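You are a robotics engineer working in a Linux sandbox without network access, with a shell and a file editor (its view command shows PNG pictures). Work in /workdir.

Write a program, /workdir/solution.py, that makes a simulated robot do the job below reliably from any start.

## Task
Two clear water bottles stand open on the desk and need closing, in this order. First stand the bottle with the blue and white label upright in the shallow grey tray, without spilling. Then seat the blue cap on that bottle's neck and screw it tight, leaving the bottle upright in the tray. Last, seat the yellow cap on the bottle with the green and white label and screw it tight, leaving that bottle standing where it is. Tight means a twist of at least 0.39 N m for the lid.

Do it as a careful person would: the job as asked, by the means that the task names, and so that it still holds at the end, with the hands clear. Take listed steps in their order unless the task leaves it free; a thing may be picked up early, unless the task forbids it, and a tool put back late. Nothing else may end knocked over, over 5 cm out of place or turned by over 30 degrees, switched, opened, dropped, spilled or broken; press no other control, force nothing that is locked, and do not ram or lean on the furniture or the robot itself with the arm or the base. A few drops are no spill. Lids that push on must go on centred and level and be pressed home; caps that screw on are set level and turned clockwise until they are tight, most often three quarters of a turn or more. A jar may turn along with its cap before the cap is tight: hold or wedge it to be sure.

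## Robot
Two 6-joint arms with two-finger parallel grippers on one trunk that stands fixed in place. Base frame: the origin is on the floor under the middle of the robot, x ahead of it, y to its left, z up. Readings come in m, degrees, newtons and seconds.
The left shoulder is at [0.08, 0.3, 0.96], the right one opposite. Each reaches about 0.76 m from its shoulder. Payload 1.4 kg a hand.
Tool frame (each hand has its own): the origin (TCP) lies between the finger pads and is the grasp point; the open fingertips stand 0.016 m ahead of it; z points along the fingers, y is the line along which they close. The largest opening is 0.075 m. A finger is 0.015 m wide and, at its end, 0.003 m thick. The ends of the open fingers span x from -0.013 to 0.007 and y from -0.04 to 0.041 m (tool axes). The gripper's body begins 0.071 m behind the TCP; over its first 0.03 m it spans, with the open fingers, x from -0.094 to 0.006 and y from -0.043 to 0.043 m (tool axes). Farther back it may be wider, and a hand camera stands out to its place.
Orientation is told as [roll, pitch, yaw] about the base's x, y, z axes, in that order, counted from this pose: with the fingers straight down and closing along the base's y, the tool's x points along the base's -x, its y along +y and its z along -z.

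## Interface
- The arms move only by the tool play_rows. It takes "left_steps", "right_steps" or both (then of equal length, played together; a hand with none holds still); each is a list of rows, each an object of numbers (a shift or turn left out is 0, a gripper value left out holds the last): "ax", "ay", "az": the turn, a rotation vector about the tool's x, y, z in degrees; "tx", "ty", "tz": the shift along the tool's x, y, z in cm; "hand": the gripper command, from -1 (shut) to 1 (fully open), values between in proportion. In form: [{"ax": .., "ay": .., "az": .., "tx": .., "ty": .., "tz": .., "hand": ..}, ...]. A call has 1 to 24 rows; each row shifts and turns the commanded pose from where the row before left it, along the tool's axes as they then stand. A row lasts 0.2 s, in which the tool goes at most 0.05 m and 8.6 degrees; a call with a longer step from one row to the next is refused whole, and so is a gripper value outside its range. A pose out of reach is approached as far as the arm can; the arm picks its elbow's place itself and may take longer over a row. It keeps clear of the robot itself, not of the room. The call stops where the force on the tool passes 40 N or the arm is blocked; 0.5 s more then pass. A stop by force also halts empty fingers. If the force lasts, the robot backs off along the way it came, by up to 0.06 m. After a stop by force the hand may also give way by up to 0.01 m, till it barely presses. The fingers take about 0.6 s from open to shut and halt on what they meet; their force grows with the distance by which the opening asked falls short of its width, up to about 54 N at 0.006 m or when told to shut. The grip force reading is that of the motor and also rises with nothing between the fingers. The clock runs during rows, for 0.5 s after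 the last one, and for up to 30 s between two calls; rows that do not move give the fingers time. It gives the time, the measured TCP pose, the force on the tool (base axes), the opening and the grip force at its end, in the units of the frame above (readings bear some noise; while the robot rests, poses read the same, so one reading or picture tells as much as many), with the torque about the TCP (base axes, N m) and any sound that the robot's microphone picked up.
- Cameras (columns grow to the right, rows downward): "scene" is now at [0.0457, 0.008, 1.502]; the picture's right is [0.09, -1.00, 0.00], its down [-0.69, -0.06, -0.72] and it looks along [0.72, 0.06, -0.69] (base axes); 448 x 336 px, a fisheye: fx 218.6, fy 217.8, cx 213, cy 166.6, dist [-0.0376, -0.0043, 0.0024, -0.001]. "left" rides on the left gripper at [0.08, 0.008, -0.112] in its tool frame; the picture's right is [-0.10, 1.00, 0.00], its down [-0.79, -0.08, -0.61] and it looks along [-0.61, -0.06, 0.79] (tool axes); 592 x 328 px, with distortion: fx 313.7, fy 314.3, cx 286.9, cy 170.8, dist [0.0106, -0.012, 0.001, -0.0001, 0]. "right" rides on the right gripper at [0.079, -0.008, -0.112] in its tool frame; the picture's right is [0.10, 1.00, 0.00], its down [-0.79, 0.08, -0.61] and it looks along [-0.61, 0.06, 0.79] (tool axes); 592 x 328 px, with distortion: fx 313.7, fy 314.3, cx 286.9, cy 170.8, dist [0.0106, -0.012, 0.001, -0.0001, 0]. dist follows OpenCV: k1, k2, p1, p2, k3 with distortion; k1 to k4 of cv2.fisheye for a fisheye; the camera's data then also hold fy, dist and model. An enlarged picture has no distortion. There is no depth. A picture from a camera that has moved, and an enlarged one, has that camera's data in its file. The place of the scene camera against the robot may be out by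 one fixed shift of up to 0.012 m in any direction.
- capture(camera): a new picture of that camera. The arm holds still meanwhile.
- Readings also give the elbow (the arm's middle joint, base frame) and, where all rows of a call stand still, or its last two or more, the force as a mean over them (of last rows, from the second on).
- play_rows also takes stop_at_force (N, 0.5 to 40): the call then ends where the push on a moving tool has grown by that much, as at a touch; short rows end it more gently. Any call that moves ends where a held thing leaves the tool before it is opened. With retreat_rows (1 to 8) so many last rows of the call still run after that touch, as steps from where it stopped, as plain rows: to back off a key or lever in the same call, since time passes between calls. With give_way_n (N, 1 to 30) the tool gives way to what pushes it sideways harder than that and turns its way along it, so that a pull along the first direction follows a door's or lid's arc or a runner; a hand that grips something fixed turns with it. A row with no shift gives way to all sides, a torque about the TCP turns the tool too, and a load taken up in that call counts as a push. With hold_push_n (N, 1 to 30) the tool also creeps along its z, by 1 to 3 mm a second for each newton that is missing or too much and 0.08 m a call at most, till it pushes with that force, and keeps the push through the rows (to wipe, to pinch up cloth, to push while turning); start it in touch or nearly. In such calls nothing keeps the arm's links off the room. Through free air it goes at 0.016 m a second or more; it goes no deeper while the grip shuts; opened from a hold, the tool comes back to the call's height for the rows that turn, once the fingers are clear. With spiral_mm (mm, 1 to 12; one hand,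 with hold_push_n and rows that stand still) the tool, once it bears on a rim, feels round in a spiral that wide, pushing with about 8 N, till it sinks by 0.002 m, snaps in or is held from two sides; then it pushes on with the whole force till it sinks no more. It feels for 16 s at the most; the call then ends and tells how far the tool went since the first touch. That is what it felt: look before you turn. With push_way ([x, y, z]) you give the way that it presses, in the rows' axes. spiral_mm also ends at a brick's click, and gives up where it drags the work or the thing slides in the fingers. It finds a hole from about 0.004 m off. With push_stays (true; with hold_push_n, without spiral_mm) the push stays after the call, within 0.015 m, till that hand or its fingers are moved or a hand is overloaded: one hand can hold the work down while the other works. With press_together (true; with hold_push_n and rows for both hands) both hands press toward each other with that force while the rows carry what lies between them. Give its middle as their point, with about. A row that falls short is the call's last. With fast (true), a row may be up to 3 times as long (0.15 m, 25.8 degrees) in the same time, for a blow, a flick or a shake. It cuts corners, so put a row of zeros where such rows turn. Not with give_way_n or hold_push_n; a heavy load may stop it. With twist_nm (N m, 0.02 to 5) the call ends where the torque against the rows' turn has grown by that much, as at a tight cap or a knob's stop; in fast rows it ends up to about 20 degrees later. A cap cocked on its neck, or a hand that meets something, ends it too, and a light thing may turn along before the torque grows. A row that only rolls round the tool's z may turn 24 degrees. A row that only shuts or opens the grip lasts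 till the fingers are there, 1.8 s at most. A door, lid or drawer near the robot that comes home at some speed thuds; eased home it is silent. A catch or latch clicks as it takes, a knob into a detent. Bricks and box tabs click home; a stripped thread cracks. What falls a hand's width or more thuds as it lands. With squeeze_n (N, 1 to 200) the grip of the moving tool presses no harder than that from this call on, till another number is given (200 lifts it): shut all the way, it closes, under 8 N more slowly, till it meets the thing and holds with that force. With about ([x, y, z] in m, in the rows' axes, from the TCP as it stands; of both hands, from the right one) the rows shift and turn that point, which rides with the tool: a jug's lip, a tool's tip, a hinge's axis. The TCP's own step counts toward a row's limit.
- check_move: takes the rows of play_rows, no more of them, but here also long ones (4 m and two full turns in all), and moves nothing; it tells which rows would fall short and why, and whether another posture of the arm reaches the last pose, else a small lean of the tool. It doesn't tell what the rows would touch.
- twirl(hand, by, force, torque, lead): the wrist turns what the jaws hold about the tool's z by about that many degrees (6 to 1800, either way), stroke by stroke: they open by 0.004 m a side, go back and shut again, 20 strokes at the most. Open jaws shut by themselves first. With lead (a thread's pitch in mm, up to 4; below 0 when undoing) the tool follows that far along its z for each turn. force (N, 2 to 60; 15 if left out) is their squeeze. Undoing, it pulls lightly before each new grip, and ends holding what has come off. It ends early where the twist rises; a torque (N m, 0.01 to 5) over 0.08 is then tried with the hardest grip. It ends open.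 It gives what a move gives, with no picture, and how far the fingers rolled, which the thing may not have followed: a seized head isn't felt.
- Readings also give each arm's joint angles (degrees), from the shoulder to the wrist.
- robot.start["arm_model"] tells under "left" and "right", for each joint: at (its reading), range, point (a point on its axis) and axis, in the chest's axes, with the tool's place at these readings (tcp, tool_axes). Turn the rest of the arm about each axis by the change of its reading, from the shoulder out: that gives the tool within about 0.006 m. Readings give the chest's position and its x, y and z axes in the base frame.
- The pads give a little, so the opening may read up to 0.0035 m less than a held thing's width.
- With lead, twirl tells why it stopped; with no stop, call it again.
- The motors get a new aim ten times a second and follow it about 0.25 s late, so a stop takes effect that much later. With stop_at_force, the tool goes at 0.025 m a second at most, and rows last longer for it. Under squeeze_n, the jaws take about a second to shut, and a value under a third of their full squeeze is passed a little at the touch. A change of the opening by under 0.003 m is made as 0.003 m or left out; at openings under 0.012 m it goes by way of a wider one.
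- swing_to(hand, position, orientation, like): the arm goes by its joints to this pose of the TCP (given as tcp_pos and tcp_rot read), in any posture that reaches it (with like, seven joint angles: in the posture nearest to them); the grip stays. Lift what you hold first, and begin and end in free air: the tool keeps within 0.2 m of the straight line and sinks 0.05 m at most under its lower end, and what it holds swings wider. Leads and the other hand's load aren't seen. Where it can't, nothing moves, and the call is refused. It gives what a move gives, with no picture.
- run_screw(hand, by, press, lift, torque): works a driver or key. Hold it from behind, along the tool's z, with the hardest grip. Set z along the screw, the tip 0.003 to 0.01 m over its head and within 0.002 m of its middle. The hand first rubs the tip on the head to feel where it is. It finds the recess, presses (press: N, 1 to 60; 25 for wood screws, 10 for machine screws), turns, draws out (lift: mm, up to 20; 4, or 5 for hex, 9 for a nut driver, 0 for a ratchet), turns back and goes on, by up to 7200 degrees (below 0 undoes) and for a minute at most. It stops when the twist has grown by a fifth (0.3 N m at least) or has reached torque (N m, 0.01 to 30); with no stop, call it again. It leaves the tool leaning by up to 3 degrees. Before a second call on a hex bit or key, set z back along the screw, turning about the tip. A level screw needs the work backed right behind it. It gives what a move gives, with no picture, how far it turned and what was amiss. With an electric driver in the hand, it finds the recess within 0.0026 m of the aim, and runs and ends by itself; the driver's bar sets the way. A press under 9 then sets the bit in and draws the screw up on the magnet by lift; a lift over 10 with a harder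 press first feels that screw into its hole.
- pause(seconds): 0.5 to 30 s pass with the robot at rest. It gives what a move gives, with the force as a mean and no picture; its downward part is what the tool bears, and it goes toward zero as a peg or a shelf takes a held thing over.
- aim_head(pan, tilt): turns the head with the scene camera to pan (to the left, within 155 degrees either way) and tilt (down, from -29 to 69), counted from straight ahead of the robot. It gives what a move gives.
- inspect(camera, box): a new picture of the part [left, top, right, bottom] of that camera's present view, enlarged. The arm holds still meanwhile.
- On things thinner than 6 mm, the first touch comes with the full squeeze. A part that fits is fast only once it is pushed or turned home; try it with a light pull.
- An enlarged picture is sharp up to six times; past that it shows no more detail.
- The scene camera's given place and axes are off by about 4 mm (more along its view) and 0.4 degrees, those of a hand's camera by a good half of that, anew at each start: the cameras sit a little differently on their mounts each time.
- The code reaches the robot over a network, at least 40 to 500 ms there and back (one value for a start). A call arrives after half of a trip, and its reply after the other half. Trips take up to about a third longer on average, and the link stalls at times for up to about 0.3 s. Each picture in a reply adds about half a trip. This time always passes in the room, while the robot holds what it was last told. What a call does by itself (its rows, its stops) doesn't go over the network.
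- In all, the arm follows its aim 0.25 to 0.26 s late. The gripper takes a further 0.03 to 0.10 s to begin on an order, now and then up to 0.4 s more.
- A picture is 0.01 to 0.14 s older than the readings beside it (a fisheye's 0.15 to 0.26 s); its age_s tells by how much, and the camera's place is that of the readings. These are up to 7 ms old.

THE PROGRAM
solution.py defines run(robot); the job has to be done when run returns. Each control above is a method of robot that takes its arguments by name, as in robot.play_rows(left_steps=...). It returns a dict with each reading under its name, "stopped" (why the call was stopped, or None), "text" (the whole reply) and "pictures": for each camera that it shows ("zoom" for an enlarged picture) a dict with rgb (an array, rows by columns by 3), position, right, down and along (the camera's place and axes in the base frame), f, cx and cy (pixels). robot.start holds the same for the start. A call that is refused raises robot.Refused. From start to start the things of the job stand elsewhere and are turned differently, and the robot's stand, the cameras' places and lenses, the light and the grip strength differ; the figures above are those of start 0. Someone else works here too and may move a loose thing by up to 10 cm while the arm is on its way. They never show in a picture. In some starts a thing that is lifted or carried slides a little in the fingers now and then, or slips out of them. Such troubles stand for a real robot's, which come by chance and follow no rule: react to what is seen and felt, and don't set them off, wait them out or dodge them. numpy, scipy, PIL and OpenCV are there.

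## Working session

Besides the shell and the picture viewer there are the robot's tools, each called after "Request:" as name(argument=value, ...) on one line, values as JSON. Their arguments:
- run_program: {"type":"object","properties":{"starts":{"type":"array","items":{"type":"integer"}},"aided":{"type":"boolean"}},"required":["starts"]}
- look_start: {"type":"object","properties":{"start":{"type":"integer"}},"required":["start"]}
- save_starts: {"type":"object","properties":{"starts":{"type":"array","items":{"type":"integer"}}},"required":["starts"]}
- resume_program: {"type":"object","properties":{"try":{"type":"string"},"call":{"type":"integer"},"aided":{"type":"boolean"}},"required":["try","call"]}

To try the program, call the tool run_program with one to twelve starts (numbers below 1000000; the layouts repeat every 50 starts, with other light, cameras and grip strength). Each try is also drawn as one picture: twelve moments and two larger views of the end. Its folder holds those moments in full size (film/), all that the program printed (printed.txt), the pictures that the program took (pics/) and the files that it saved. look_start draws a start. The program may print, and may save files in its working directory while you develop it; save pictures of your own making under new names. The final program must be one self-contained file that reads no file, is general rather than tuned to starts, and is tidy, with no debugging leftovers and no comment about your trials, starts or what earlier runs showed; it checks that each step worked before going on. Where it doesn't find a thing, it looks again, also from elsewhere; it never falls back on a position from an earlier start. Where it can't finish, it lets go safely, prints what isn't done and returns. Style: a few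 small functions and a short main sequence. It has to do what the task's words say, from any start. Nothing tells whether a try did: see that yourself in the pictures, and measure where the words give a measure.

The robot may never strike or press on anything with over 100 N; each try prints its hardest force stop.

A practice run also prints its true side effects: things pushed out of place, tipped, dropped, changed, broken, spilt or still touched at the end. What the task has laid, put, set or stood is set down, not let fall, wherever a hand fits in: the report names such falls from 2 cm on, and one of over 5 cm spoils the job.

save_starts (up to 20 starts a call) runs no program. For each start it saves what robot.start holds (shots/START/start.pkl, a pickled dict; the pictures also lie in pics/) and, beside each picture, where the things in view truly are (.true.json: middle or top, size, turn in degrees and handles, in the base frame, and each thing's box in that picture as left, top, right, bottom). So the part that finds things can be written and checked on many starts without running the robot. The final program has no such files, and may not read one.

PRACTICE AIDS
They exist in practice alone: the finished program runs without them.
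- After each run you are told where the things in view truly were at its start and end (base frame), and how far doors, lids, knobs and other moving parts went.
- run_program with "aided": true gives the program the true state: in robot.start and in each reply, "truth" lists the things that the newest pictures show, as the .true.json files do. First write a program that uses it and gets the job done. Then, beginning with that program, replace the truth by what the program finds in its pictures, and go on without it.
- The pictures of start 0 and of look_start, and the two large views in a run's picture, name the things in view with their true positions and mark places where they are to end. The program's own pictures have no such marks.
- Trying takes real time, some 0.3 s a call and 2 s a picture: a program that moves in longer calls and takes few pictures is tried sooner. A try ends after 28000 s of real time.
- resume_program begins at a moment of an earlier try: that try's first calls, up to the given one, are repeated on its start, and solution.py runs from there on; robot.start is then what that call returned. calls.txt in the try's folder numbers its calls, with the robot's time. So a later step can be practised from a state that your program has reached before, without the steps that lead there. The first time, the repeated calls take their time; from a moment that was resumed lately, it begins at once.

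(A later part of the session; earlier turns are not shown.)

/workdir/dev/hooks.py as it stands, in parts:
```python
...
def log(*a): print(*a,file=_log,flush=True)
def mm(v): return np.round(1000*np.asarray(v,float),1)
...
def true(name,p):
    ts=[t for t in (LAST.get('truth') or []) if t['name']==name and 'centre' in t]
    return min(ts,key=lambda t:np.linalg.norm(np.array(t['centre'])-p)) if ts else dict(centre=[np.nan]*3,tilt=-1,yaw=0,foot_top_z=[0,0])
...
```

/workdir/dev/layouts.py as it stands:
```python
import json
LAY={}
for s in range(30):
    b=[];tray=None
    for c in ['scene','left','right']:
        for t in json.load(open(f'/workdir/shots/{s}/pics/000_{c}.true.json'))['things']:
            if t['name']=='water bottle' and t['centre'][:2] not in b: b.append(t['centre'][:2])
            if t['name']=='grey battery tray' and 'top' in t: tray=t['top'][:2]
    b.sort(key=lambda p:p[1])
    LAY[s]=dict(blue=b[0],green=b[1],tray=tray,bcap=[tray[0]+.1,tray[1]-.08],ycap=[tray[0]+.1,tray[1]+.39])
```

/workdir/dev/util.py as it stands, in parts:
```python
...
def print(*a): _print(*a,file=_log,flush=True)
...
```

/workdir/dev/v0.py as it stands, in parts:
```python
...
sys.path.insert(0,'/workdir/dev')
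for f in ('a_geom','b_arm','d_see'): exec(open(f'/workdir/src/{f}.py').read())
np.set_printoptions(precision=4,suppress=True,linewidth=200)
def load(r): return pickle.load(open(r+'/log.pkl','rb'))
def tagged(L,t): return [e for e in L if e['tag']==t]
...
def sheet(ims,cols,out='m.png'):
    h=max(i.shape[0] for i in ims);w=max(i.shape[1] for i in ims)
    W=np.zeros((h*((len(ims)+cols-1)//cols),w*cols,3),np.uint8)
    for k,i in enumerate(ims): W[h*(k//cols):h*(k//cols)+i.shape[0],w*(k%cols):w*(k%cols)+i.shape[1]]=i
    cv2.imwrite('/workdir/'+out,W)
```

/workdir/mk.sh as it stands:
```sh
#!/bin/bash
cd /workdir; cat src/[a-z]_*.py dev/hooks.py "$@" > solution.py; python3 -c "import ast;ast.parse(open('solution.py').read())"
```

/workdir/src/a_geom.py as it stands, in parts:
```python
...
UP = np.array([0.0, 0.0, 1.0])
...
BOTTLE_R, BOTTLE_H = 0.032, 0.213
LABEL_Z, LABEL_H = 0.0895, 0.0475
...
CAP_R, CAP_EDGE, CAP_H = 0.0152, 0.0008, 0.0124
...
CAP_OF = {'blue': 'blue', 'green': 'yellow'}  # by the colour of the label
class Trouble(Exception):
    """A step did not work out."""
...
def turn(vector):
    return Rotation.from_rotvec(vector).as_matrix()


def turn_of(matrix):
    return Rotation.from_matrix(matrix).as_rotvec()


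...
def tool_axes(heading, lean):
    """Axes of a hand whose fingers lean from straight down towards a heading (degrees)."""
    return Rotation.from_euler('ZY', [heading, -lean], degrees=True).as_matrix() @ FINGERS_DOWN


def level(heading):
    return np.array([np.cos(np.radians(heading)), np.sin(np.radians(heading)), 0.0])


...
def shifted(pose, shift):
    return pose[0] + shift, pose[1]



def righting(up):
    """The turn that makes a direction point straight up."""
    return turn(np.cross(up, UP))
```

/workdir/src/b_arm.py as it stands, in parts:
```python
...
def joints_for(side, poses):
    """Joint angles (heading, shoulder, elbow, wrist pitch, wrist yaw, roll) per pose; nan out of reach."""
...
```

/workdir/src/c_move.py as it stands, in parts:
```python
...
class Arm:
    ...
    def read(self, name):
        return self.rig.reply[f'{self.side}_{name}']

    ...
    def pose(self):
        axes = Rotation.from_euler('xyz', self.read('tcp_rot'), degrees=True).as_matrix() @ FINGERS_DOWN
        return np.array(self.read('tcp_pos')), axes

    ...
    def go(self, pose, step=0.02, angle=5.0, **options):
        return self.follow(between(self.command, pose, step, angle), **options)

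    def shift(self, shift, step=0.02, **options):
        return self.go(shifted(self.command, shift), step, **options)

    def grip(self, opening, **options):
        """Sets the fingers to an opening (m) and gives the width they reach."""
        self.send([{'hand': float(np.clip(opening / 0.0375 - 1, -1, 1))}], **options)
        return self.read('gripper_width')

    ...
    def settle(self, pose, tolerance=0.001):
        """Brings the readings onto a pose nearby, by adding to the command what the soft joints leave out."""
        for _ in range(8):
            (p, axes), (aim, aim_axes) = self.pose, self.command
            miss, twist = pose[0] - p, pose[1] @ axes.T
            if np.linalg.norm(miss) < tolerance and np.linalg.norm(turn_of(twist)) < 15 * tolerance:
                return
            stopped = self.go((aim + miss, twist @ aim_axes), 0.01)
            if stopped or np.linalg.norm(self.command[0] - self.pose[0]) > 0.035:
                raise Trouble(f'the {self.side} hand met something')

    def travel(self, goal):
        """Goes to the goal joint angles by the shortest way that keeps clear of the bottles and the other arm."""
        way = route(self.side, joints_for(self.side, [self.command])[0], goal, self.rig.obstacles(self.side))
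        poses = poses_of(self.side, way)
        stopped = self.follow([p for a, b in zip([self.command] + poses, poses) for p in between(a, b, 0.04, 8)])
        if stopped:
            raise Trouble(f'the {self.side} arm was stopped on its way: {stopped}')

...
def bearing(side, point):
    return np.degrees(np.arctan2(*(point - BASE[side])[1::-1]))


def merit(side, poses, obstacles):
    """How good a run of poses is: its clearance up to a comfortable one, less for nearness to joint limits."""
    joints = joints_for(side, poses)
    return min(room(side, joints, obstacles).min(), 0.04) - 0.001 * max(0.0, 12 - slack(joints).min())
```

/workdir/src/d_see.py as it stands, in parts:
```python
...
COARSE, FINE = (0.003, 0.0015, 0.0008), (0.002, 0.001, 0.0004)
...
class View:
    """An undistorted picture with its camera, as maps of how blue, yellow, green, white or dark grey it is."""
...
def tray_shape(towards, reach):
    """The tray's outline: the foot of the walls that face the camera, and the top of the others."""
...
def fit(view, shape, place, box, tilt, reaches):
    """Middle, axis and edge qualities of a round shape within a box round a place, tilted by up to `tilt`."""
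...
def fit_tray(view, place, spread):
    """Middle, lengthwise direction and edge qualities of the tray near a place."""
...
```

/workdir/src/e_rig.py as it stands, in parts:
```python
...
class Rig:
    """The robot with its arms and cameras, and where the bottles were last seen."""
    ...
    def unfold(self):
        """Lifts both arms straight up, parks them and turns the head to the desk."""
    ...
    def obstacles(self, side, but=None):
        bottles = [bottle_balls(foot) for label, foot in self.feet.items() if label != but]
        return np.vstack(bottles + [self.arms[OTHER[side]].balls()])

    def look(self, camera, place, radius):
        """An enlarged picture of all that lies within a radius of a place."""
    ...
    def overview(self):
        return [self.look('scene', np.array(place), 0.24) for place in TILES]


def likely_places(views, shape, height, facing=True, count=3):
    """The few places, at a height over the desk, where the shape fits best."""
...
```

Request:
run_program(starts=[2,5,10,11,16,20,23,28], aided=true)

```text
start 2: the program ran to its end; ended at 19 s after 20 calls; force stops 0; side effects: none; picture: runs/011_start2/film.png
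truly, at the start (base frame, m): water bottle middle [0.576, -0.053, 0.866], turned -98.0 degrees; grey battery tray top [0.48, -0.21, 0.763], turned 0.0 degrees; water bottle middle [0.523, 0.037, 0.866], turned 158.0 degrees; grey battery tray middle [0.48, -0.21, 0.766], turned 0.0 degrees; lid middle [0.58, -0.29, 0.766], turned -90.0 degrees; green practice board middle [0.695, -0.135, 0.774], turned -90.0 degrees; steel board holder middle [0.695, -0.135, 0.767], turned -90.0 degrees; soldering iron middle [0.761, -0.255, 0.799], turned -90.0 degrees; yellow bell button middle [0.752, 0.223, 0.779], slid to -0.0 (shut 0.0, open 0.002); soldering iron rest middle [0.76, -0.24, 0.783], turned -90.0 degrees; experiment board middle [0.8, 0.26, 0.78], turned -87.0 degrees; yellow battery tester middle [0.745, 0.055, 0.774], turned -94.0 degrees
truly, at the end (base frame, m): water bottle middle [0.576, -0.053, 0.866], turned -98.0 degrees; grey battery tray top [0.48, -0.21, 0.763], turned 0.0 degrees; water bottle middle [0.523, 0.037, 0.866], turned 158.0 degrees; grey battery tray middle [0.48, -0.21, 0.766], turned 0.0 degrees
truly, parts that move: yellow bell button slides from 0 (shut) to 2 (open) mm: -0 at the start, -0 to -0 on the way, -0 at the end

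start 5: the program ran to its end; ended at 21 s after 20 calls; force stops 0; side effects: none; picture: runs/011_start5/film.png
truly, at the start (base frame, m): water bottle middle [0.519, 0.035, 0.866], turned 66.0 degrees; grey battery tray top [0.43, -0.16, 0.763], turned 0.0 degrees; water bottle middle [0.422, 0.062, 0.866], turned 104.0 degrees; lid middle [0.53, -0.24, 0.766], turned -90.0 degrees; grey battery tray middle [0.43, -0.16, 0.766], turned 0.0 degrees; lid middle [0.53, 0.23, 0.766], turned -90.0 degrees; yellow bell button middle [0.702, 0.273, 0.779], slid to -0.0 (shut 0.0, open 0.002); soldering iron middle [0.711, -0.205, 0.799], turned -90.0 degrees; green practice board middle [0.645, -0.085, 0.774], turned -90.0 degrees; steel board holder middle [0.645, -0.085, 0.767], turned -90.0 degrees; soldering iron rest middle [0.71, -0.19, 0.783], turned -90.0 degrees; test button middle [0.676, 0.088, 0.78], slid to -0.0 (shut 0.0, open 0.002); experiment board middle [0.75, 0.31, 0.78], turned -87.0 degrees; yellow battery tester middle [0.695, 0.105, 0.774], turned -94.0 degrees; top desk drawer middle [0.535, -0.569, 0.618], slid to 0.0 (shut 0.0, open 0.36); kitchen scale tare button middle [0.674, -0.575, 0.779], slid to -0.0 (shut 0.0, open 0.002)
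truly, at the end (base frame, m): water bottle middle [0.519, 0.035, 0.866], turned 66.0 degrees; grey battery tray top [0.43, -0.16, 0.763], turned 0.0 degrees; water bottle middle [0.422, 0.062, 0.866], turned 104.0 degrees; grey battery tray middle [0.43, -0.16, 0.766], turned 0.0 degrees; lid middle [0.53, 0.23, 0.766], turned -90.0 degrees
truly, parts that move: yellow bell button slides from 0 (shut) to 2 (open) mm: -0 at the start, -0 to -0 on the way, -0 at the end; test button slides from 0 (shut) to 2 (open) mm: -0 at the start, -0 to -0 on the way, -0 at the end; top desk drawer slides from 0 (shut) to 360 (open) mm: 0 at the start, 0 to 0 on the way, 0 at the end; kitchen scale tare button slides from 0 (shut) to 2 (open) mm: -0 at the start, -0 to -0 on the way, -0 at the end

start 10: the program ran to its end; ended at 27 s after 20 calls; force stops 0; side effects: none; picture: runs/011_start10/film.png
truly, at the start (base frame, m): water bottle middle [0.528, 0.018, 0.866], turned -109.0 degrees; grey battery tray top [0.43, -0.11, 0.763], turned 0.0 degrees; water bottle middle [0.409, 0.076, 0.866], turned 144.0 degrees; lid middle [0.53, 0.28, 0.766], turned -90.0 degrees; grey battery tray middle [0.43, -0.11, 0.766], turned 0.0 degrees; test button middle [0.676, 0.138, 0.78], slid to -0.0 (shut 0.0, open 0.002); soldering iron middle [0.711, -0.155, 0.799], turned -90.0 degrees; yellow battery tester middle [0.695, 0.155, 0.774], turned -94.0 degrees; empty white reel middle [0.585, -0.595, 0.772], turned -70.0 degrees; soldering iron rest middle [0.71, -0.14, 0.783], turned -90.0 degrees; top desk drawer middle [0.535, -0.519, 0.618], slid to 0.0 (shut 0.0, open 0.36); experiment board middle [0.75, 0.36, 0.78], turned -87.0 degrees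; green practice board middle [0.645, -0.035, 0.774], turned -90.0 degrees; transistor bag middle [0.657, 0.55, 0.765]; steel board holder middle [0.645, -0.035, 0.767], turned -90.0 degrees; kitchen scale middle [0.76, -0.47, 0.769], turned -90.0 degrees
truly, at the end (base frame, m): water bottle middle [0.528, 0.018, 0.866], turned -109.0 degrees; grey battery tray top [0.43, -0.11, 0.763], turned 0.0 degrees; water bottle middle [0.409, 0.076, 0.866], turned 144.0 degrees; lid middle [0.53, 0.28, 0.766], turned -90.0 degrees; grey battery tray middle [0.43, -0.11, 0.766], turned 0.0 degrees
truly, parts that move: test button slides from 0 (shut) to 2 (open) mm: -0 at the start, -0 to -0 on the way, -0 at the end; top desk drawer slides from 0 (shut) to 360 (open) mm: 0 at the start, 0 to 0 on the way, 0 at the end

start 11: the program ran to its end; ended at 24 s after 20 calls; force stops 0; side effects: none; picture: runs/011_start11/film.png
truly, at the start (base frame, m): water bottle middle [0.481, -0.023, 0.866], turned -4.0 degrees; grey battery tray top [0.43, -0.11, 0.763], turned 0.0 degrees; water bottle middle [0.433, 0.071, 0.866], turned -39.0 degrees; lid middle [0.53, 0.28, 0.766], turned -90.0 degrees; grey battery tray middle [0.43, -0.11, 0.766], turned 0.0 degrees; test button middle [0.676, 0.138, 0.78], slid to -0.0 (shut 0.0, open 0.002); soldering iron middle [0.711, -0.155, 0.799], turned -90.0 degrees; yellow battery tester middle [0.695, 0.155, 0.774], turned -94.0 degrees; empty white reel middle [0.585, -0.595, 0.772], turned -70.0 degrees; top desk drawer middle [0.535, -0.519, 0.618], slid to 0.0 (shut 0.0, open 0.36); soldering iron rest middle [0.71, -0.14, 0.783], turned -90.0 degrees; experiment board middle [0.75, 0.36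, 0.78], turned -87.0 degrees; transistor bag middle [0.657, 0.55, 0.765]; green practice board middle [0.645, -0.035, 0.774], turned -90.0 degrees; steel board holder middle [0.645, -0.035, 0.767], turned -90.0 degrees; kitchen scale middle [0.76, -0.47, 0.769], turned -90.0 degrees
truly, at the end (base frame, m): water bottle middle [0.481, -0.023, 0.866], turned -4.0 degrees; grey battery tray top [0.43, -0.11, 0.763], turned 0.0 degrees; water bottle middle [0.433, 0.071, 0.866], turned -39.0 degrees; lid middle [0.53, 0.28, 0.766], turned -90.0 degrees; grey battery tray middle [0.43, -0.11, 0.766], turned 0.0 degrees
truly, parts that move: test button slides from 0 (shut) to 2 (open) mm: -0 at the start, -0 to -0 on the way, -0 at the end; top desk drawer slides from 0 (shut) to 360 (open) mm: 0 at the start, 0 to 0 on the way, 0 at the end

start 16: the program ran to its end; ended at 30 s after 20 calls; force stops 0; side effects: none; picture: runs/011_start16/film.png
truly, at the start (base frame, m): water bottle middle [0.469, 0.127, 0.866], turned 67.0 degrees; grey battery tray top [0.38, -0.16, 0.763], turned 0.0 degrees; water bottle middle [0.401, 0.251, 0.866], turned 144.0 degrees; lid middle [0.48, 0.23, 0.766], turned -90.0 degrees; lid middle [0.48, -0.24, 0.766], turned -90.0 degrees; servo dial middle [0.652, 0.32, 0.79], turned to 0.0 degrees (shut 0.0, open 180.0); grey battery tray middle [0.38, -0.16, 0.766], turned 0.0 degrees; yellow bell button middle [0.652, 0.273, 0.779], slid to -0.0 (shut 0.0, open 0.002); motor switch middle [0.643, 0.369, 0.782], slid to 0.0 (shut 0.0, open 0.012); experiment board middle [0.7, 0.31, 0.78], turned -87.0 degrees; transistor bag middle [0.607, 0.5, 0.765]; test button middle [0.626, 0.088, 0.78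], slid to -0.0 (shut 0.0, open 0.002); yellow battery tester middle [0.645, 0.105, 0.774], turned -94.0 degrees; servo arm middle [0.755, 0.285, 0.798], turned to 0.0 degrees (shut 0.0, open 180.0); yellow propeller middle [0.75, 0.22, 0.806], turned to -0.0 degrees (shut 0.0, open 360.0); soldering iron middle [0.661, -0.205, 0.799], turned -90.0 degrees
truly, at the end (base frame, m): water bottle middle [0.469, 0.127, 0.866], turned 67.0 degrees; grey battery tray top [0.38, -0.16, 0.763], turned 0.0 degrees; water bottle middle [0.401, 0.251, 0.866], turned 144.0 degrees; lid middle [0.48, -0.24, 0.766], turned -90.0 degrees; lid middle [0.48, 0.23, 0.766], turned -90.0 degrees; grey battery tray middle [0.38, -0.16, 0.766], turned 0.0 degrees; motor switch middle [0.643, 0.369, 0.782], slid to 0.0 (shut 0.0, open 0.012); servo dial middle [0.652, 0.32, 0.79], turned to 0.0 degrees (shut 0.0, open 180.0)
truly, parts that move: servo dial turns from 0 (shut) to 180 (open) degrees: 0 at the start, 0 to 0 on the way, 0 at the end; yellow bell button slides from 0 (shut) to 2 (open) mm: -0 at the start, -0 to -0 on the way, -0 at the end; motor switch slides from 0 (shut) to 12 (open) mm: 0 at the start, 0 to 0 on the way, 0 at the end; test button slides from 0 (shut) to 2 (open) mm: -0 at the start, -0 to -0 on the way, -0 at the end; servo arm turns from 0 (shut) to 180 (open) degrees: 0 at the start, 0 to 0 on the way, 0 at the end; yellow propeller turns from 0 (shut) to 360 (open) degrees: -0 at the start, -0 to -0 on the way, -0 at the end; kitchen scale tare button slides from 0 (shut) to 2 (open) mm: -0 at the start, -0 to -0 on the way, -0 at the end; top desk drawer slides from 0 (shut) to 360 (open) mm: 0 at the start, 0 to 0 on the way, 0 at the end

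start 20: the program ran to its end; ended at 27 s after 20 calls; force stops 0; side effects: none; picture: runs/011_start20/film.png
truly, at the start (base frame, m): water bottle middle [0.606, -0.034, 0.866], turned 142.0 degrees; grey battery tray top [0.48, -0.21, 0.763], turned 0.0 degrees; water bottle middle [0.5, 0.018, 0.866], turned -45.0 degrees; grey battery tray middle [0.48, -0.21, 0.766], turned 0.0 degrees; lid middle [0.58, -0.29, 0.766], turned -90.0 degrees; lid middle [0.58, 0.18, 0.766], turned -90.0 degrees; green practice board middle [0.695, -0.135, 0.774], turned -90.0 degrees; steel board holder middle [0.695, -0.135, 0.767], turned -90.0 degrees; soldering iron middle [0.761, -0.255, 0.799], turned -90.0 degrees; yellow bell button middle [0.752, 0.223, 0.779], slid to -0.0 (shut 0.0, open 0.002); soldering iron rest middle [0.76, -0.24, 0.783], turned -90.0 degrees; experiment board middle [0.8, 0.26, 0.78], turned -87.0 degrees; yellow battery tester middle [0.745, 0.055, 0.774], turned -94.0 degrees
truly, at the end (base frame, m): water bottle middle [0.606, -0.034, 0.866], turned 142.0 degrees; grey battery tray top [0.48, -0.21, 0.763], turned 0.0 degrees; water bottle middle [0.5, 0.018, 0.866], turned -45.0 degrees; grey battery tray middle [0.48, -0.21, 0.766], turned 0.0 degrees; lid middle [0.58, -0.29, 0.766], turned -90.0 degrees; lid middle [0.58, 0.18, 0.766], turned -90.0 degrees
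truly, parts that move: yellow bell button slides from 0 (shut) to 2 (open) mm: -0 at the start, -0 to -0 on the way, -0 at the end

start 23: the program ran to its end; ended at 21 s after 20 calls; force stops 0; side effects: none; picture: runs/011_start23/film.png
truly, at the start (base frame, m): water bottle middle [0.477, 0.015, 0.866], turned 166.0 degrees; grey battery tray top [0.38, -0.11, 0.763], turned 0.0 degrees; water bottle middle [0.449, 0.147, 0.866], turned 46.0 degrees; lid middle [0.48, 0.28, 0.766], turned -90.0 degrees; lid middle [0.48, -0.19, 0.766], turned -90.0 degrees; grey battery tray middle [0.38, -0.11, 0.766], turned 0.0 degrees; soldering iron middle [0.661, -0.155, 0.799], turned -90.0 degrees; yellow battery tester middle [0.645, 0.155, 0.774], turned -94.0 degrees; soldering iron rest middle [0.66, -0.14, 0.783], turned -90.0 degrees; experiment board middle [0.7, 0.36, 0.78], turned -87.0 degrees; empty white reel middle [0.535, -0.595, 0.772], turned -70.0 degrees; transistor bag middle [0.607, 0.55, 0.765]; green practice board middle [0.595, -0.035, 0.774], turned -90.0 degrees; steel board holder middle [0.595, -0.035, 0.767], turned -90.0 degrees; top desk drawer middle [0.485, -0.519, 0.618], slid to 0.0 (shut 0.0, open 0.36); kitchen scale middle [0.71, -0.47, 0.769], turned -90.0 degrees
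truly, at the end (base frame, m): water bottle middle [0.477, 0.015, 0.866], turned 166.0 degrees; grey battery tray top [0.38, -0.11, 0.763], turned 0.0 degrees; water bottle middle [0.449, 0.147, 0.866], turned 46.0 degrees; lid middle [0.48, 0.28, 0.766], turned -90.0 degrees; lid middle [0.48, -0.19, 0.766], turned -90.0 degrees; grey battery tray middle [0.38, -0.11, 0.766], turned 0.0 degrees; servo dial middle [0.652, 0.37, 0.79], turned to 0.0 degrees (shut 0.0, open 180.0); motor switch middle [0.643, 0.419, 0.782], slid to 0.0 (shut 0.0, open 0.012); empty white reel middle [0.535, -0.595, 0.772], turned -70.0 degrees; yellow bell button middle [0.652, 0.323, 0.779], slid to -0.0 (shut 0.0, open 0.002); board power switch middle [0.641, 0.457, 0.782], slid to 0.0 (shut 0.0, open 0.012); kitchen scale tare button middle [0.624, -0.525, 0.779], slid to -0.0 (shut 0.0, open 0.002)
truly, parts that move: top desk drawer slides from 0 (shut) to 360 (open) mm: 0 at the start, 0 to 0 on the way, 0 at the end; kitchen scale tare button slides from 0 (shut) to 2 (open) mm: -0 at the start, -0 to -0 on the way, -0 at the end; servo dial turns from 0 (shut) to 180 (open) degrees: 0 at the start, 0 to 0 on the way, 0 at the end; motor switch slides from 0 (shut) to 12 (open) mm: 0 at the start, 0 to 0 on the way, 0 at the end; yellow bell button slides from 0 (shut) to 2 (open) mm: -0 at the start, -0 to -0 on the way, -0 at the end; board power switch slides from 0 (shut) to 12 (open) mm: 0 at the start, 0 to 0 on the way, 0 at the end; tester contact spring slides from 0 (shut) to 2 (open) mm: -0 at the start, -0 to -0 on the way, -0 at the end

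start 28: the program ran to its end; ended at 20 s after 20 calls; force stops 0; side effects: none; picture: runs/011_start28/film.png
truly, at the start (base frame, m): water bottle middle [0.585, 0.027, 0.866], turned 62.0 degrees; grey battery tray top [0.48, -0.11, 0.763], turned 0.0 degrees; water bottle middle [0.469, 0.058, 0.866], turned 48.0 degrees; lid middle [0.58, 0.28, 0.766], turned -90.0 degrees; grey battery tray middle [0.48, -0.11, 0.766], turned 0.0 degrees; test button middle [0.726, 0.138, 0.78], slid to -0.0 (shut 0.0, open 0.002); soldering iron middle [0.761, -0.155, 0.799], turned -90.0 degrees; top desk drawer middle [0.585, -0.519, 0.618], slid to 0.0 (shut 0.0, open 0.36); empty white reel middle [0.635, -0.595, 0.772], turned -70.0 degrees; yellow battery tester middle [0.745, 0.155, 0.774], turned -94.0 degrees; soldering iron rest middle [0.76, -0.14, 0.783], turned -90.0 degrees; green practice board middle [0.695, -0.035, 0.774], turned -90.0 degrees; transistor bag middle [0.707, 0.55, 0.765]; steel board holder middle [0.695, -0.035, 0.767], turned -90.0 degrees; experiment board middle [0.8, 0.36, 0.78], turned -87.0 degrees
truly, at the end (base frame, m): water bottle middle [0.585, 0.027, 0.866], turned 62.0 degrees; grey battery tray top [0.48, -0.11, 0.763], turned 0.0 degrees; water bottle middle [0.469, 0.058, 0.866], turned 48.0 degrees; lid middle [0.58, 0.28, 0.766], turned -90.0 degrees; grey battery tray middle [0.48, -0.11, 0.766], turned 0.0 degrees; lid middle [0.58, -0.19, 0.766], turned -90.0 degrees
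truly, parts that move: test button slides from 0 (shut) to 2 (open) mm: -0 at the start, -0 to -0 on the way, -0 at the end; top desk drawer slides from 0 (shut) to 360 (open) mm: 0 at the start, 0 to 0 on the way, 0 at the end
```

```bash
cd /workdir && sed -i "s/for f in ('a_geom','b_arm','d_see'): exec(open(f'\/workdir\/src\/{f}.py').read())/for f in sorted(glob.glob('\/workdir\/src\/[a-z]_*.py')): exec(open(f).read())/" dev/v0.py && cat > dev/v12.py <<'E'
exec(open('/workdir/dev/v0.py').read())
from layouts import LAY
ims=[]
for r in sorted(glob.glob('runs/011*')):
    L=load(r); s=int(r.split('start')[1]); out=[]
    for nm in ('blue','green','bcap','ycap','tray'):
        tp=np.array(LAY[s][nm]); o=[]
        for e in tagged(L,'z'+nm):
            v=View(e['pic']); p=e['place']
            if nm=='tray': q,u,sc=fit_tray(v,p,.015)
            else: q,u,sc=fit(v,partial(bottle_shape,nm) if nm in CAP_OF else partial(cap_shape,'blue' if nm=='bcap' else 'yellow'),p,np.diag([.012,.012,0]),0,COARSE)
            err=1000*(q[:2]-tp)
            o.append((f'{err[0]:.0f},{err[1]:.0f}' if np.abs(err).max()<30 else 'x')+' '+','.join(f'{100*x:.0f}' for x in sc))
        out.append(nm+' '+' / '.join(o))
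    print(s,' | '.join(out))
    if s in (16,28): ims+=[e['pic']['rgb'][:,:,::-1] for e in tagged(L,'tile')]
sheet(ims,3)
E
time python3 dev/v12.py
```

```text
10 blue 2,9 25,54,17,75,50 / x 0,0,-1,37,49 | green 2,9 33,40,6,61,15 / x 0,3,32,15,30 | bcap 3,9 75,89,68 / x 8,28,38 | ycap 4,10 58,72,58 / x 36,5,18 | tray 4,9 28,52,36,55 / x 66,1,25,9
11 blue -4,4 33,41,15,75,25 / x 5,18,6,3,27 | green -4,2 27,32,20,55,21 / x 8,11,0,23,26 | bcap -2,5 77,91,70 / x 8,27,39 | ycap -4,-1 67,76,61 / x 38,2,20 | tray -2,4 46,22,25,53 / x 56,18,17,32
16 blue 2,-2 32,40,10,63,53 / x 0,1,0,20,54 | green 2,-2 36,36,3,59,32 / x -3,34,26,6,20 | bcap 2,-3 74,88,71 / x 8,25,38 | ycap 4,-1 54,66,58 / x 37,1,24 | tray 3,-3 41,47,34,46 / x 54,16,31,5
2 blue 7,-5 28,51,11,68,55 / x 0,-0,-2,41,51 | green 6,-4 42,43,11,57,39 / 28,21 -3,1,0,29,39 | bcap 9,-7 77,89,73 / x 5,16,12 | ycap 10,-1 59,68,59 / x 6,35,26 | tray 9,-7 35,51,32,50 / x 78,2,24,12
20 blue 5,-1 40,52,13,66,57 / x 0,-0,-1,42,45 | green 3,-1 31,37,1,57,34 / x 0,-0,-0,31,33 | bcap 8,-5 72,89,69 / x 12,21,5 | ycap 5,-0 59,70,58 / x 36,-1,26 | tray 8,-5 34,48,32,48 / x 0,62,15,25
23 blue 6,3 34,49,16,56,53 / x 0,3,-1,37,46 | green 6,4 41,45,9,57,37 / x 0,2,24,23,31 | bcap 7,1 49,87,77 / x 9,45,36 | ycap 8,5 53,67,57 / x 36,4,18 | tray 7,2 47,60,34,50 / x 63,1,24,7
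28 blue 5,-8 28,54,19,61,58 / x 0,-1,-1,43,46 | green 4,-8 34,39,11,60,42 / x 0,4,11,21,33 | bcap 7,-10 76,89,71 / x 0,21,30 | ycap 7,-6 59,69,57 / x 36,5,19 | tray 7,-9 32,54,35,51 / x 81,1,22,2
5 blue 4,-2 23,47,19,73,59 / x 0,0,2,32,50 | green 4,-1 31,41,9,64,39 / x 16,12,12,16,23 | bcap 4,-2 78,89,70 / x 9,25,39 | ycap 7,-1 59,70,59 / x 8,40,21 | tray 5,-2 32,56,37,48 / x 1,64,24,26
real	0m14.511s
user	0m14.518s
sys	0m0.128s
```

View /workdir/m.png

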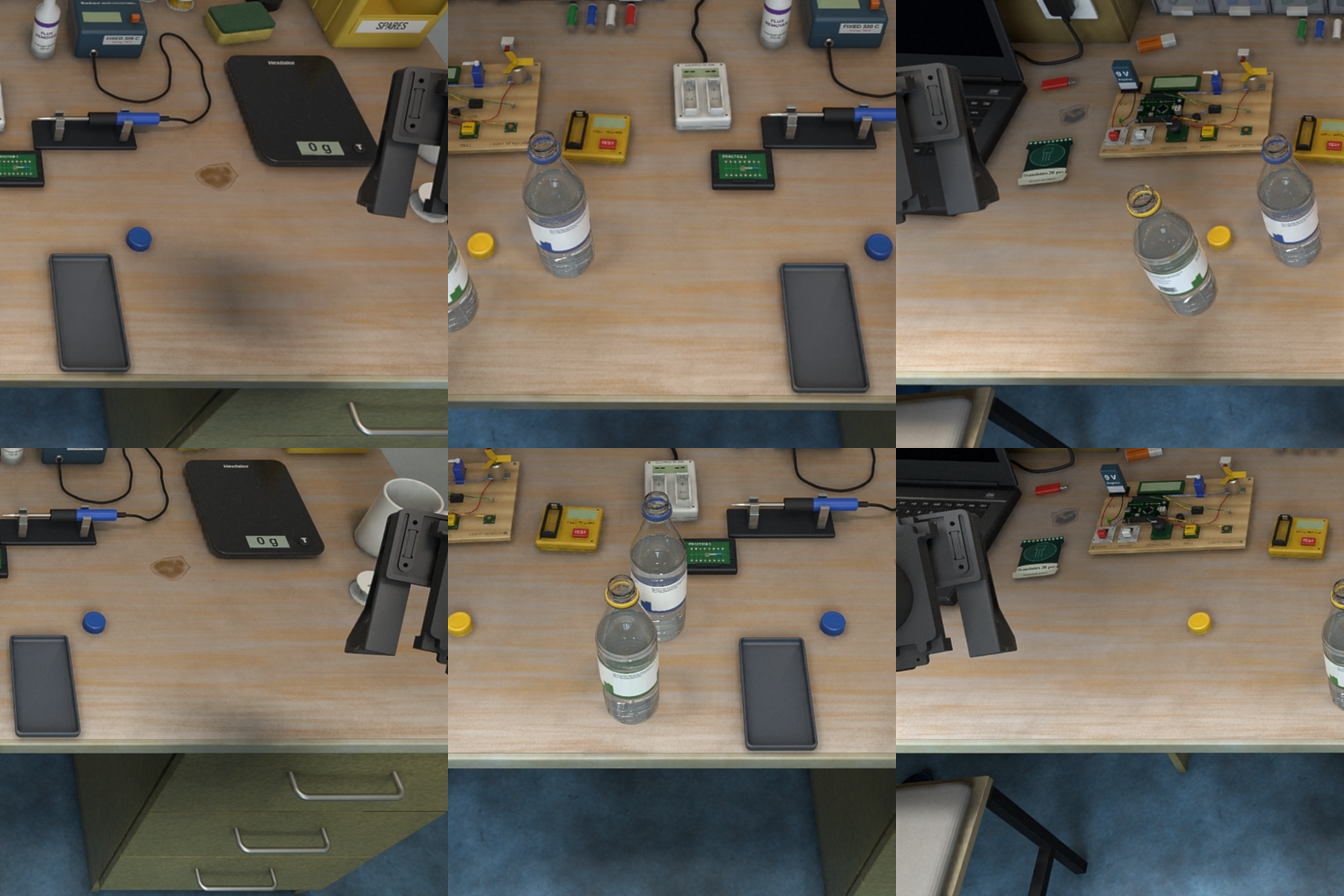

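```bash
cd /workdir && cat > src/f_find.py <<'E'


def find_round(rig, views, shape, height, radius, least):
    """Where on the desk a round shape stands upright with all its main edges showing, or None."""
    for place in likely_places(views, shape(0.003), height):
        view = rig.look('scene', place + height / 3 * UP, radius)
        middle, _, quality = fit(view, shape, place, np.diag([0.012, 0.012, 0]), 0, COARSE)
        if np.all(quality > least):
            return middle - height * UP
    return None


def find_bottle(rig, views, label):
    return find_round(rig, views, partial(bottle_shape, label), LABEL_Z, 0.12, [0.1, 0.15, -1, 0.25, -1])


def find_cap(rig, views, tone):
    return find_round(rig, views, partial(cap_shape, tone), CAP_H / 2, 0.05, 0.3)


def find_tray(rig, views):
    for place in likely_places(views, tray_shape(np.array([-1, 1, 0]), 0.004), 0, facing=False):
        middle, along, quality = fit_tray(rig.look('scene', place, 0.11), place, 0.02)
        if quality.min() > 0.15:
            return middle, along
    return None
E
cat > src/g_bottle.py <<'E'


# ---------------------------------------------------------------- handling a bottle

HOLDS = [(75, 0.1), (80, 0.11), (85, 0.12), (90, 0.13)]  # lean of the hand and height of its grip
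STANDOFF = 0.09


def hold_pose(foot, heading, hold, back=0.0):
    return foot + hold[1] * UP - back * level(heading), tool_axes(heading, hold[0])


def hold_merit(rig, side, label, foot, heading, hold):
    """How well a hand can come to a bottle from a heading; its natural heading and least lean are best."""
    poses = [hold_pose(foot, heading, hold, back) for back in np.linspace(0, STANDOFF, 4)]
    awkward = abs(heading - bearing(side, foot)) + 2 * (hold[0] - HOLDS[0][0])
    return merit(side, poses, rig.obstacles(side, but=label)) - 1e-4 * awkward


def sight_label(arm, label, place, doubt):
    """The label's middle and the bottle's axis, as the hand's camera shows them."""
    view = arm.rig.look(arm.side, place, 1.0)
    middle, up, quality = fit(view, partial(label_shape, label), place, doubt * np.eye(3), 9, COARSE)
    log('  label', mm(middle - place), np.degrees(up[:2]).round(1), quality.round(2), 'tool', mm((middle - arm.pose[0]) @ arm.pose[1]))
    if min(quality[:2]) < 0.15:
        raise Trouble(f'the {label} bottle is not where it was')
    return middle, up


def grip_bottle(arm, label, heading, hold):
    """Brings the open hand round a bottle, guided by its camera, and closes it."""
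    foot = arm.rig.feet[label]
    start = hold_pose(foot, heading, hold, STANDOFF)
    arm.travel(joints_for(arm.side, [start])[0])
    arm.settle(start, 0.003)
    place, doubt = foot + LABEL_Z * UP, 0.035
    for back in (0.05, 0.0, 0.0):
        middle, up = sight_label(arm, label, place, doubt)
        right = righting(up)
        foot = arm.pose[0] + right @ (middle - arm.pose[0]) - LABEL_Z * UP
        p, axes = hold_pose(foot, heading, hold, back)
        arm.settle((p, right.T @ axes), 0.0015)
        place, doubt = p + right.T @ (foot + LABEL_Z * UP - p), 0.012
    width = arm.grip(0, squeeze_n=30)
    if abs(width - 2 * BOTTLE_R) > 0.006:
        raise Trouble(f'the {arm.side} hand missed the {label} bottle')
    return foot, right
E
python3 - <<'E'
s=open('/workdir/src/c_move.py').read()
s=s.replace('''            stopped = self.go((aim + miss, twist @ aim_axes), 0.01)
''','''            log('    settle', mm(miss), np.degrees(turn_of(twist)).round(1))
            stopped = self.go((aim + miss, twist @ aim_axes), 0.01)
''')
open('/workdir/src/c_move.py','w').write(s)
E
cat > dev/s2.py <<'E'
def tb(p): 
    t=true('water bottle',p); return t
@wrap
def run(robot):
    g=Rig(robot); g.unfold(); views=g.overview()
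    for l in CAP_OF: g.feet[l]=find_bottle(g,views,l)
    tray,along=find_tray(g,views); ttray=np.array(true('grey battery tray',tray)['centre'])
    R=g.arms['right']; foot=g.feet['blue']
    m,h,hold=max((hold_merit(g,'right','blue',foot,h,hold),h,hold) for h in bearing('right',foot)+np.arange(-70,71,5) for hold in HOLDS)
    log('plan',m,h,hold)
    foot,right=grip_bottle(R,'blue',h,hold); log('foot',mm(foot-g.feet['blue']),R.read('gripper_width'),R.read('gripper_force'))
    def state(tag):
        TAG[0]='h'+tag; q,u=sight_label(R,'blue',R.pose[0]+(LABEL_Z-hold[1])*UP,.015)
        TAG[0]='s'+tag; g.look('scene',R.pose[0],.125); t=true('water bottle',R.pose[0]); tt=true('grey battery tray',tray)
        log(tag,'read',mm(R.pose[0]),'cmd-read',mm(R.command[0]-R.pose[0]),'true-read',mm(t['centre']-R.pose[0]),'true-tray',mm(t['centre']-np.array(tt['centre'])),t['tilt'],t['foot_top_z'],'tray moved',mm(tt['centre']-ttray),tt['yaw'],R.read('wrist_force'))
    state('grip'); P=R.pose
    R.shift(.02*UP,.005); state('lift'); R.settle(shifted(P,.025*UP),.002); state('lift2')
    h2=max((hold_merit(g,'right','blue',tray,h2,hold)-2e-4*abs(h2-55),h2) for h2 in np.arange(0,100,5))[1]; log('h2',h2)
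    goal=(np.r_[tray[:2],P[0][2]+.025],turn(np.radians(h2-h)*UP)@P[1])
    R.go((goal[0]+R.command[0]-R.pose[0],turn(np.radians(h2-h)*UP)@R.command[1]),.012,3); R.settle(goal,.002); state('over')
    log('CALL',robot.n)
    R.shift(-.05*UP,.004,stop_at_force=6); state('down')
    R.grip(.075); state('open'); R.shift(-.09*level(h2)); TAG[0]='end'; g.look('scene',tray+.1*UP,.125); log(true('water bottle',tray))
E
./mk.sh dev/s2.py
```

```text
(no output)
```

Request:
run_program(starts=[1,5,7,12], aided=true)

```text
start 1: the program ran to its end; ended at 23 s after 15 calls; force stops 0; side effects: none; picture: runs/012_start1/film.png
truly, at the start (base frame, m): water bottle middle [0.494, -0.066, 0.866], turned 19.0 degrees; grey battery tray top [0.43, -0.16, 0.763], turned 0.0 degrees; water bottle middle [0.398, 0.071, 0.866], turned 153.0 degrees; lid middle [0.53, -0.24, 0.766], turned -90.0 degrees; grey battery tray middle [0.43, -0.16, 0.766], turned 0.0 degrees; lid middle [0.53, 0.23, 0.766], turned -90.0 degrees; soldering iron middle [0.711, -0.205, 0.799], turned -90.0 degrees; green practice board middle [0.645, -0.085, 0.774], turned -90.0 degrees; steel board holder middle [0.645, -0.085, 0.767], turned -90.0 degrees; soldering iron rest middle [0.71, -0.19, 0.783], turned -90.0 degrees; transistor bag middle [0.657, 0.5, 0.765]; test button middle [0.676, 0.088, 0.78], slid to -0.0 (shut 0.0, open 0.002); yellow battery tester middle [0.695, 0.105, 0.774], turned -94.0 degrees; experiment board middle [0.75, 0.31, 0.78], turned -87.0 degrees; top desk drawer middle [0.535, -0.569, 0.618], slid to 0.0 (shut 0.0, open 0.36); kitchen scale tare button middle [0.674, -0.575, 0.779], slid to -0.0 (shut 0.0, open 0.002)
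truly, at the end (base frame, m): water bottle middle [0.494, -0.066, 0.866], turned 19.0 degrees; grey battery tray top [0.43, -0.16, 0.763], turned 0.0 degrees; water bottle middle [0.398, 0.071, 0.866], turned 153.0 degrees; grey battery tray middle [0.43, -0.16, 0.766], turned 0.0 degrees; lid middle [0.53, 0.23, 0.766], turned -90.0 degrees
truly, parts that move: test button slides from 0 (shut) to 2 (open) mm: -0 at the start, -0 to -0 on the way, -0 at the end; top desk drawer slides from 0 (shut) to 360 (open) mm: 0 at the start, 0 to 0 on the way, 0 at the end; kitchen scale tare button slides from 0 (shut) to 2 (open) mm: -0 at the start, -0 to -0 on the way, -0 at the end
CRASH cent call last):
  File "solution.py", line 612, in g
    try: f(Spy(robot))
         ~^^^^^^^^^^^^
  File "solution.py", line 622, in run
    tray,along=find_tray(g,views); ttray=np.array(true('grey battery tray',tray)['centre'])
    ^^^^^^^^^^
TypeError: cannot unpack non-iterable NoneType object

start 5: the program ran to its end; ended at 46 s after 38 calls; force stops 0; side effects: water bottle is still touched; picture: runs/012_start5/film.png
truly, at the start (base frame, m): water bottle middle [0.519, 0.035, 0.866], turned 66.0 degrees; grey battery tray top [0.43, -0.16, 0.763], turned 0.0 degrees; water bottle middle [0.422, 0.062, 0.866], turned 104.0 degrees; lid middle [0.53, -0.24, 0.766], turned -90.0 degrees; grey battery tray middle [0.43, -0.16, 0.766], turned 0.0 degrees; lid middle [0.53, 0.23, 0.766], turned -90.0 degrees; yellow bell button middle [0.702, 0.273, 0.779], slid to -0.0 (shut 0.0, open 0.002); soldering iron middle [0.711, -0.205, 0.799], turned -90.0 degrees; green practice board middle [0.645, -0.085, 0.774], turned -90.0 degrees; steel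 board holder middle [0.645, -0.085, 0.767], turned -90.0 degrees; soldering iron rest middle [0.71, -0.19, 0.783], turned -90.0 degrees; test button middle [0.676, 0.088, 0.78], slid to -0.0 (shut 0.0, open 0.002); experiment board middle [0.75, 0.31, 0.78], turned -87.0 degrees; yellow battery tester middle [0.695, 0.105, 0.774], turned -94.0 degrees; top desk drawer middle [0.535, -0.569, 0.618], slid to 0.0 (shut 0.0, open 0.36); kitchen scale tare button middle [0.674, -0.575, 0.779], slid to -0.0 (shut 0.0, open 0.002)
truly, at the end (base frame, m): water bottle middle [0.514, 0.03, 0.868], turned 64.0 degrees; grey battery tray top [0.43, -0.16, 0.763], turned 0.0 degrees; water bottle middle [0.422, 0.062, 0.866], turned 104.0 degrees; test button middle [0.676, 0.088, 0.78], slid to -0.0 (shut 0.0, open 0.002); green practice board middle [0.645, -0.085, 0.774], turned -90.0 degrees; tester contact spring middle [0.671, 0.132, 0.785], slid to -0.0 (shut 0.0, open 0.002); steel board holder middle [0.645, -0.085, 0.767], turned -90.0 degrees; yellow battery tester middle [0.695, 0.105, 0.774], turned -94.0 degrees; lid middle [0.53, 0.23, 0.766], turned -90.0 degrees; grey battery tray middle [0.43, -0.16, 0.766], turned 0.0 degrees; second bay contact spring middle [0.727, -0.054, 0.791], slid to -0.0 (shut 0.0, open 0.002); white battery charger middle [0.77, -0.035, 0.777], turned -88.0 degrees; soldering iron rest middle [0.71, -0.19, 0.783], turned -90.0 degrees; yellow bell button middle [0.702, 0.273, 0.779], slid to -0.0 (shut 0.0, open 0.002); servo dial middle [0.702, 0.32, 0.79], turned to 0.0 degrees (shut 0.0, open 180.0); experiment board middle [0.75, 0.31, 0.78], turned -87.0 degrees
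truly, parts that move: yellow bell button slides from 0 (shut) to 2 (open) mm: -0 at the start, -0 to -0 on the way, -0 at the end; test button slides from 0 (shut) to 2 (open) mm: -0 at the start, -0 to -0 on the way, -0 at the end; top desk drawer slides from 0 (shut) to 360 (open) mm: 0 at the start, 0 to 0 on the way, 0 at the end; kitchen scale tare button slides from 0 (shut) to 2 (open) mm: -0 at the start, -0 to -0 on the way, -0 at the end; servo dial turns from 0 (shut) to 180 (open) degrees: 0 at the start, 0 to 0 on the way, 0 at the end; tester contact spring slides from 0 (shut) to 2 (open) mm: -0 at the start, -0 to -0 on the way, -0 at the end; second bay contact spring slides from 0 (shut) to 2 (open) mm: -0 at the start, -0 to -0 on the way, -0 at the end
CRASH 2*UP,.005); state('lift'); R.settle(shifted(P,.025*UP),.002); state('lift2')
                                         ~~~~~~~~^^^^^^^^^^^^^^^^^^^^^^^^^
  File "solution.py", line 253, in settle
    raise Trouble(f'the {self.side} hand met something')
<run_path>.Trouble: the right hand met something

start 7: the program ran to its end; ended at 43 s after 34 calls; force stops 0; side effects: water bottle is still touched; picture: runs/012_start7/film.png
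truly, at the start (base frame, m): water bottle middle [0.505, 0.068, 0.866], turned 39.0 degrees; grey battery tray top [0.43, -0.11, 0.763], turned 0.0 degrees; water bottle middle [0.457, 0.325, 0.866], turned -19.0 degrees; lid middle [0.53, -0.19, 0.766], turned -90.0 degrees; grey battery tray middle [0.43, -0.11, 0.766], turned 0.0 degrees; lid middle [0.53, 0.28, 0.766], turned -90.0 degrees; soldering iron middle [0.711, -0.155, 0.799], turned -90.0 degrees; empty white reel middle [0.585, -0.595, 0.772], turned -70.0 degrees; soldering iron rest middle [0.71, -0.14, 0.783], turned -90.0 degrees; top desk drawer middle [0.535, -0.519, 0.618], slid to 0.0 (shut 0.0, open 0.36); green practice board middle [0.645, -0.035, 0.774], turned -90.0 degrees; steel board holder middle [0.645, -0.035, 0.767], turned -90.0 degrees; test button middle [0.676, 0.138, 0.78], slid to -0.0 (shut 0.0, open 0.002); kitchen scale middle [0.76, -0.47, 0.769], turned -90.0 degrees; yellow battery tester middle [0.695, 0.155, 0.774], turned -94.0 degrees; soldering iron lead middle [0.823, -0.284, 0.766]
truly, at the end (base frame, m): water bottle middle [0.498, 0.062, 0.868], turned 39.0 degrees; water bottle middle [0.457, 0.325, 0.866], turned -19.0 degrees; green practice board middle [0.645, -0.035, 0.774], turned -90.0 degrees; steel board holder middle [0.645, -0.035, 0.767], turned -90.0 degrees; test button middle [0.676, 0.138, 0.78], slid to -0.0 (shut 0.0, open 0.002); grey battery tray middle [0.43, -0.11, 0.766], turned 0.0 degrees; tester contact spring middle [0.671, 0.182, 0.785], slid to -0.0 (shut 0.0, open 0.002); yellow battery tester middle [0.695, 0.155, 0.774], turned -94.0 degrees; lid middle [0.53, 0.28, 0.766], turned -90.0 degrees; first bay contact spring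 middle [0.726, 0.03, 0.791], slid to -0.0 (shut 0.0, open 0.002); second bay contact spring middle [0.727, -0.004, 0.791], slid to -0.0 (shut 0.0, open 0.002); white battery charger middle [0.77, 0.015, 0.777], turned -88.0 degrees; soldering iron rest middle [0.71, -0.14, 0.783], turned -90.0 degrees; soldering iron middle [0.711, -0.155, 0.799], turned -90.0 degrees; experiment board middle [0.75, 0.36, 0.78], turned -87.0 degrees; flux remover spray bottle middle [0.895, -0.095, 0.816], turned -90.0 degrees
truly, parts that move: top desk drawer slides from 0 (shut) to 360 (open) mm: 0 at the start, 0 to 0 on the way, 0 at the end; test button slides from 0 (shut) to 2 (open) mm: -0 at the start, -0 to -0 on the way, -0 at the end; servo dial turns from 0 (shut) to 180 (open) degrees: 0 at the start, 0 to 0 on the way, 0 at the end; motor switch slides from 0 (shut) to 12 (open) mm: 0 at the start, 0 to 0 on the way, 0 at the end; first bay contact spring slides from 0 (shut) to 2 (open) mm: -0 at the start, -0 to -0 on the way, -0 at the end; second bay contact spring slides from 0 (shut) to 2 (open) mm: -0 at the start, -0 to -0 on the way, -0 at the end; board power switch slides from 0 (shut) to 12 (open) mm: 0 at the start, 0 to 0 on the way, 0 at the end; tester contact spring slides from 0 (shut) to 2 (open) mm: -0 at the start, -0 to -0 on the way, -0 at the end
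CRASH 2*UP,.005); state('lift'); R.settle(shifted(P,.025*UP),.002); state('lift2')
                                         ~~~~~~~~^^^^^^^^^^^^^^^^^^^^^^^^^
  File "solution.py", line 253, in settle
    raise Trouble(f'the {self.side} hand met something')
<run_path>.Trouble: the right hand met something

start 12: the program ran to its end; ended at 36 s after 27 calls; force stops 0; side effects: water bottle is still touched; picture: runs/012_start12/film.png
truly, at the start (base frame, m): water bottle middle [0.53, 0.104, 0.866], turned 22.0 degrees; grey battery tray top [0.43, -0.16, 0.763], turned 0.0 degrees; water bottle middle [0.41, 0.178, 0.866], turned 123.0 degrees; lid middle [0.53, -0.24, 0.766], turned -90.0 degrees; lid middle [0.53, 0.23, 0.766], turned -90.0 degrees; grey battery tray middle [0.43, -0.16, 0.766], turned 0.0 degrees; yellow bell button middle [0.702, 0.273, 0.779], slid to -0.0 (shut 0.0, open 0.002); soldering iron middle [0.711, -0.205, 0.799], turned -90.0 degrees; green practice board middle [0.645, -0.085, 0.774], turned -90.0 degrees; transistor bag middle [0.657, 0.5, 0.765]; steel board holder middle [0.645, -0.085, 0.767], turned -90.0 degrees; soldering iron rest middle [0.71, -0.19, 0.783], turned -90.0 degrees; test button middle [0.676, 0.088, 0.78], slid to -0.0 (shut 0.0, open 0.002); experiment board middle [0.75, 0.31, 0.78], turned -87.0 degrees; yellow battery tester middle [0.695, 0.105, 0.774], turned -94.0 degrees; top desk drawer middle [0.535, -0.569, 0.618], slid to 0.0 (shut 0.0, open 0.36)
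truly, at the end (base frame, m): water bottle middle [0.53, 0.104, 0.867], turned 22.0 degrees; grey battery tray top [0.43, -0.16, 0.763], turned 0.0 degrees; water bottle middle [0.41, 0.178, 0.866], turned 123.0 degrees; lid middle [0.53, 0.23, 0.766], turned -90.0 degrees; yellow battery tester middle [0.695, 0.105, 0.774], turned -94.0 degrees; green practice board middle [0.645, -0.085, 0.774], turned -90.0 degrees; steel board holder middle [0.645, -0.085, 0.767], turned -90.0 degrees; yellow bell button middle [0.702, 0.273, 0.779], slid to -0.0 (shut 0.0, open 0.002); white battery charger middle [0.77, -0.035, 0.777], turned -88.0 degrees; grey battery tray middle [0.43, -0.16, 0.766], turned 0.0 degrees; yellow propeller middle [0.8, 0.22, 0.806], turned to -0.0 degrees (shut 0.0, open 360.0); experiment board middle [0.75, 0.31, 0.78], turned -87.0 degrees; servo arm middle [0.805, 0.285, 0.798], turned to 0.0 degrees (shut 0.0, open 180.0); soldering iron rest middle [0.71, -0.19, 0.783], turned -90.0 degrees; soldering iron middle [0.711, -0.205, 0.799], turned -90.0 degrees; blue nine volt battery middle [0.797, 0.411, 0.801], turned -87.0 degrees
truly, parts that move: yellow bell button slides from 0 (shut) to 2 (open) mm: -0 at the start, -0 to -0 on the way, -0 at the end; test button slides from 0 (shut) to 2 (open) mm: -0 at the start, -0 to -0 on the way, -0 at the end; top desk drawer slides from 0 (shut) to 360 (open) mm: 0 at the start, 0 to 0 on the way, 0 at the end; tester contact spring slides from 0 (shut) to 2 (open) mm: -0 at the start, -0 to -0 on the way, -0 at the end; yellow propeller turns from 0 (shut) to 360 (open) degrees: -0 at the start, -0 to -0 on the way, -0 at the end; servo arm turns from 0 (shut) to 180 (open) degrees: 0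 at the start, 0 to 0 on the way, 0 at the end
CRASH t_label(R,'blue',R.pose[0]+(LABEL_Z-hold[1])*UP,.015)
                        ~~~~~~~~~~~^^^^^^^^^^^^^^^^^^^^^^^^^^^^^^^^^^^^^^^^^^^^^^
  File "solution.py", line 559, in sight_label
    raise Trouble(f'the {label} bottle is not where it was')
<run_path>.Trouble: the blue bottle is not where it was
```

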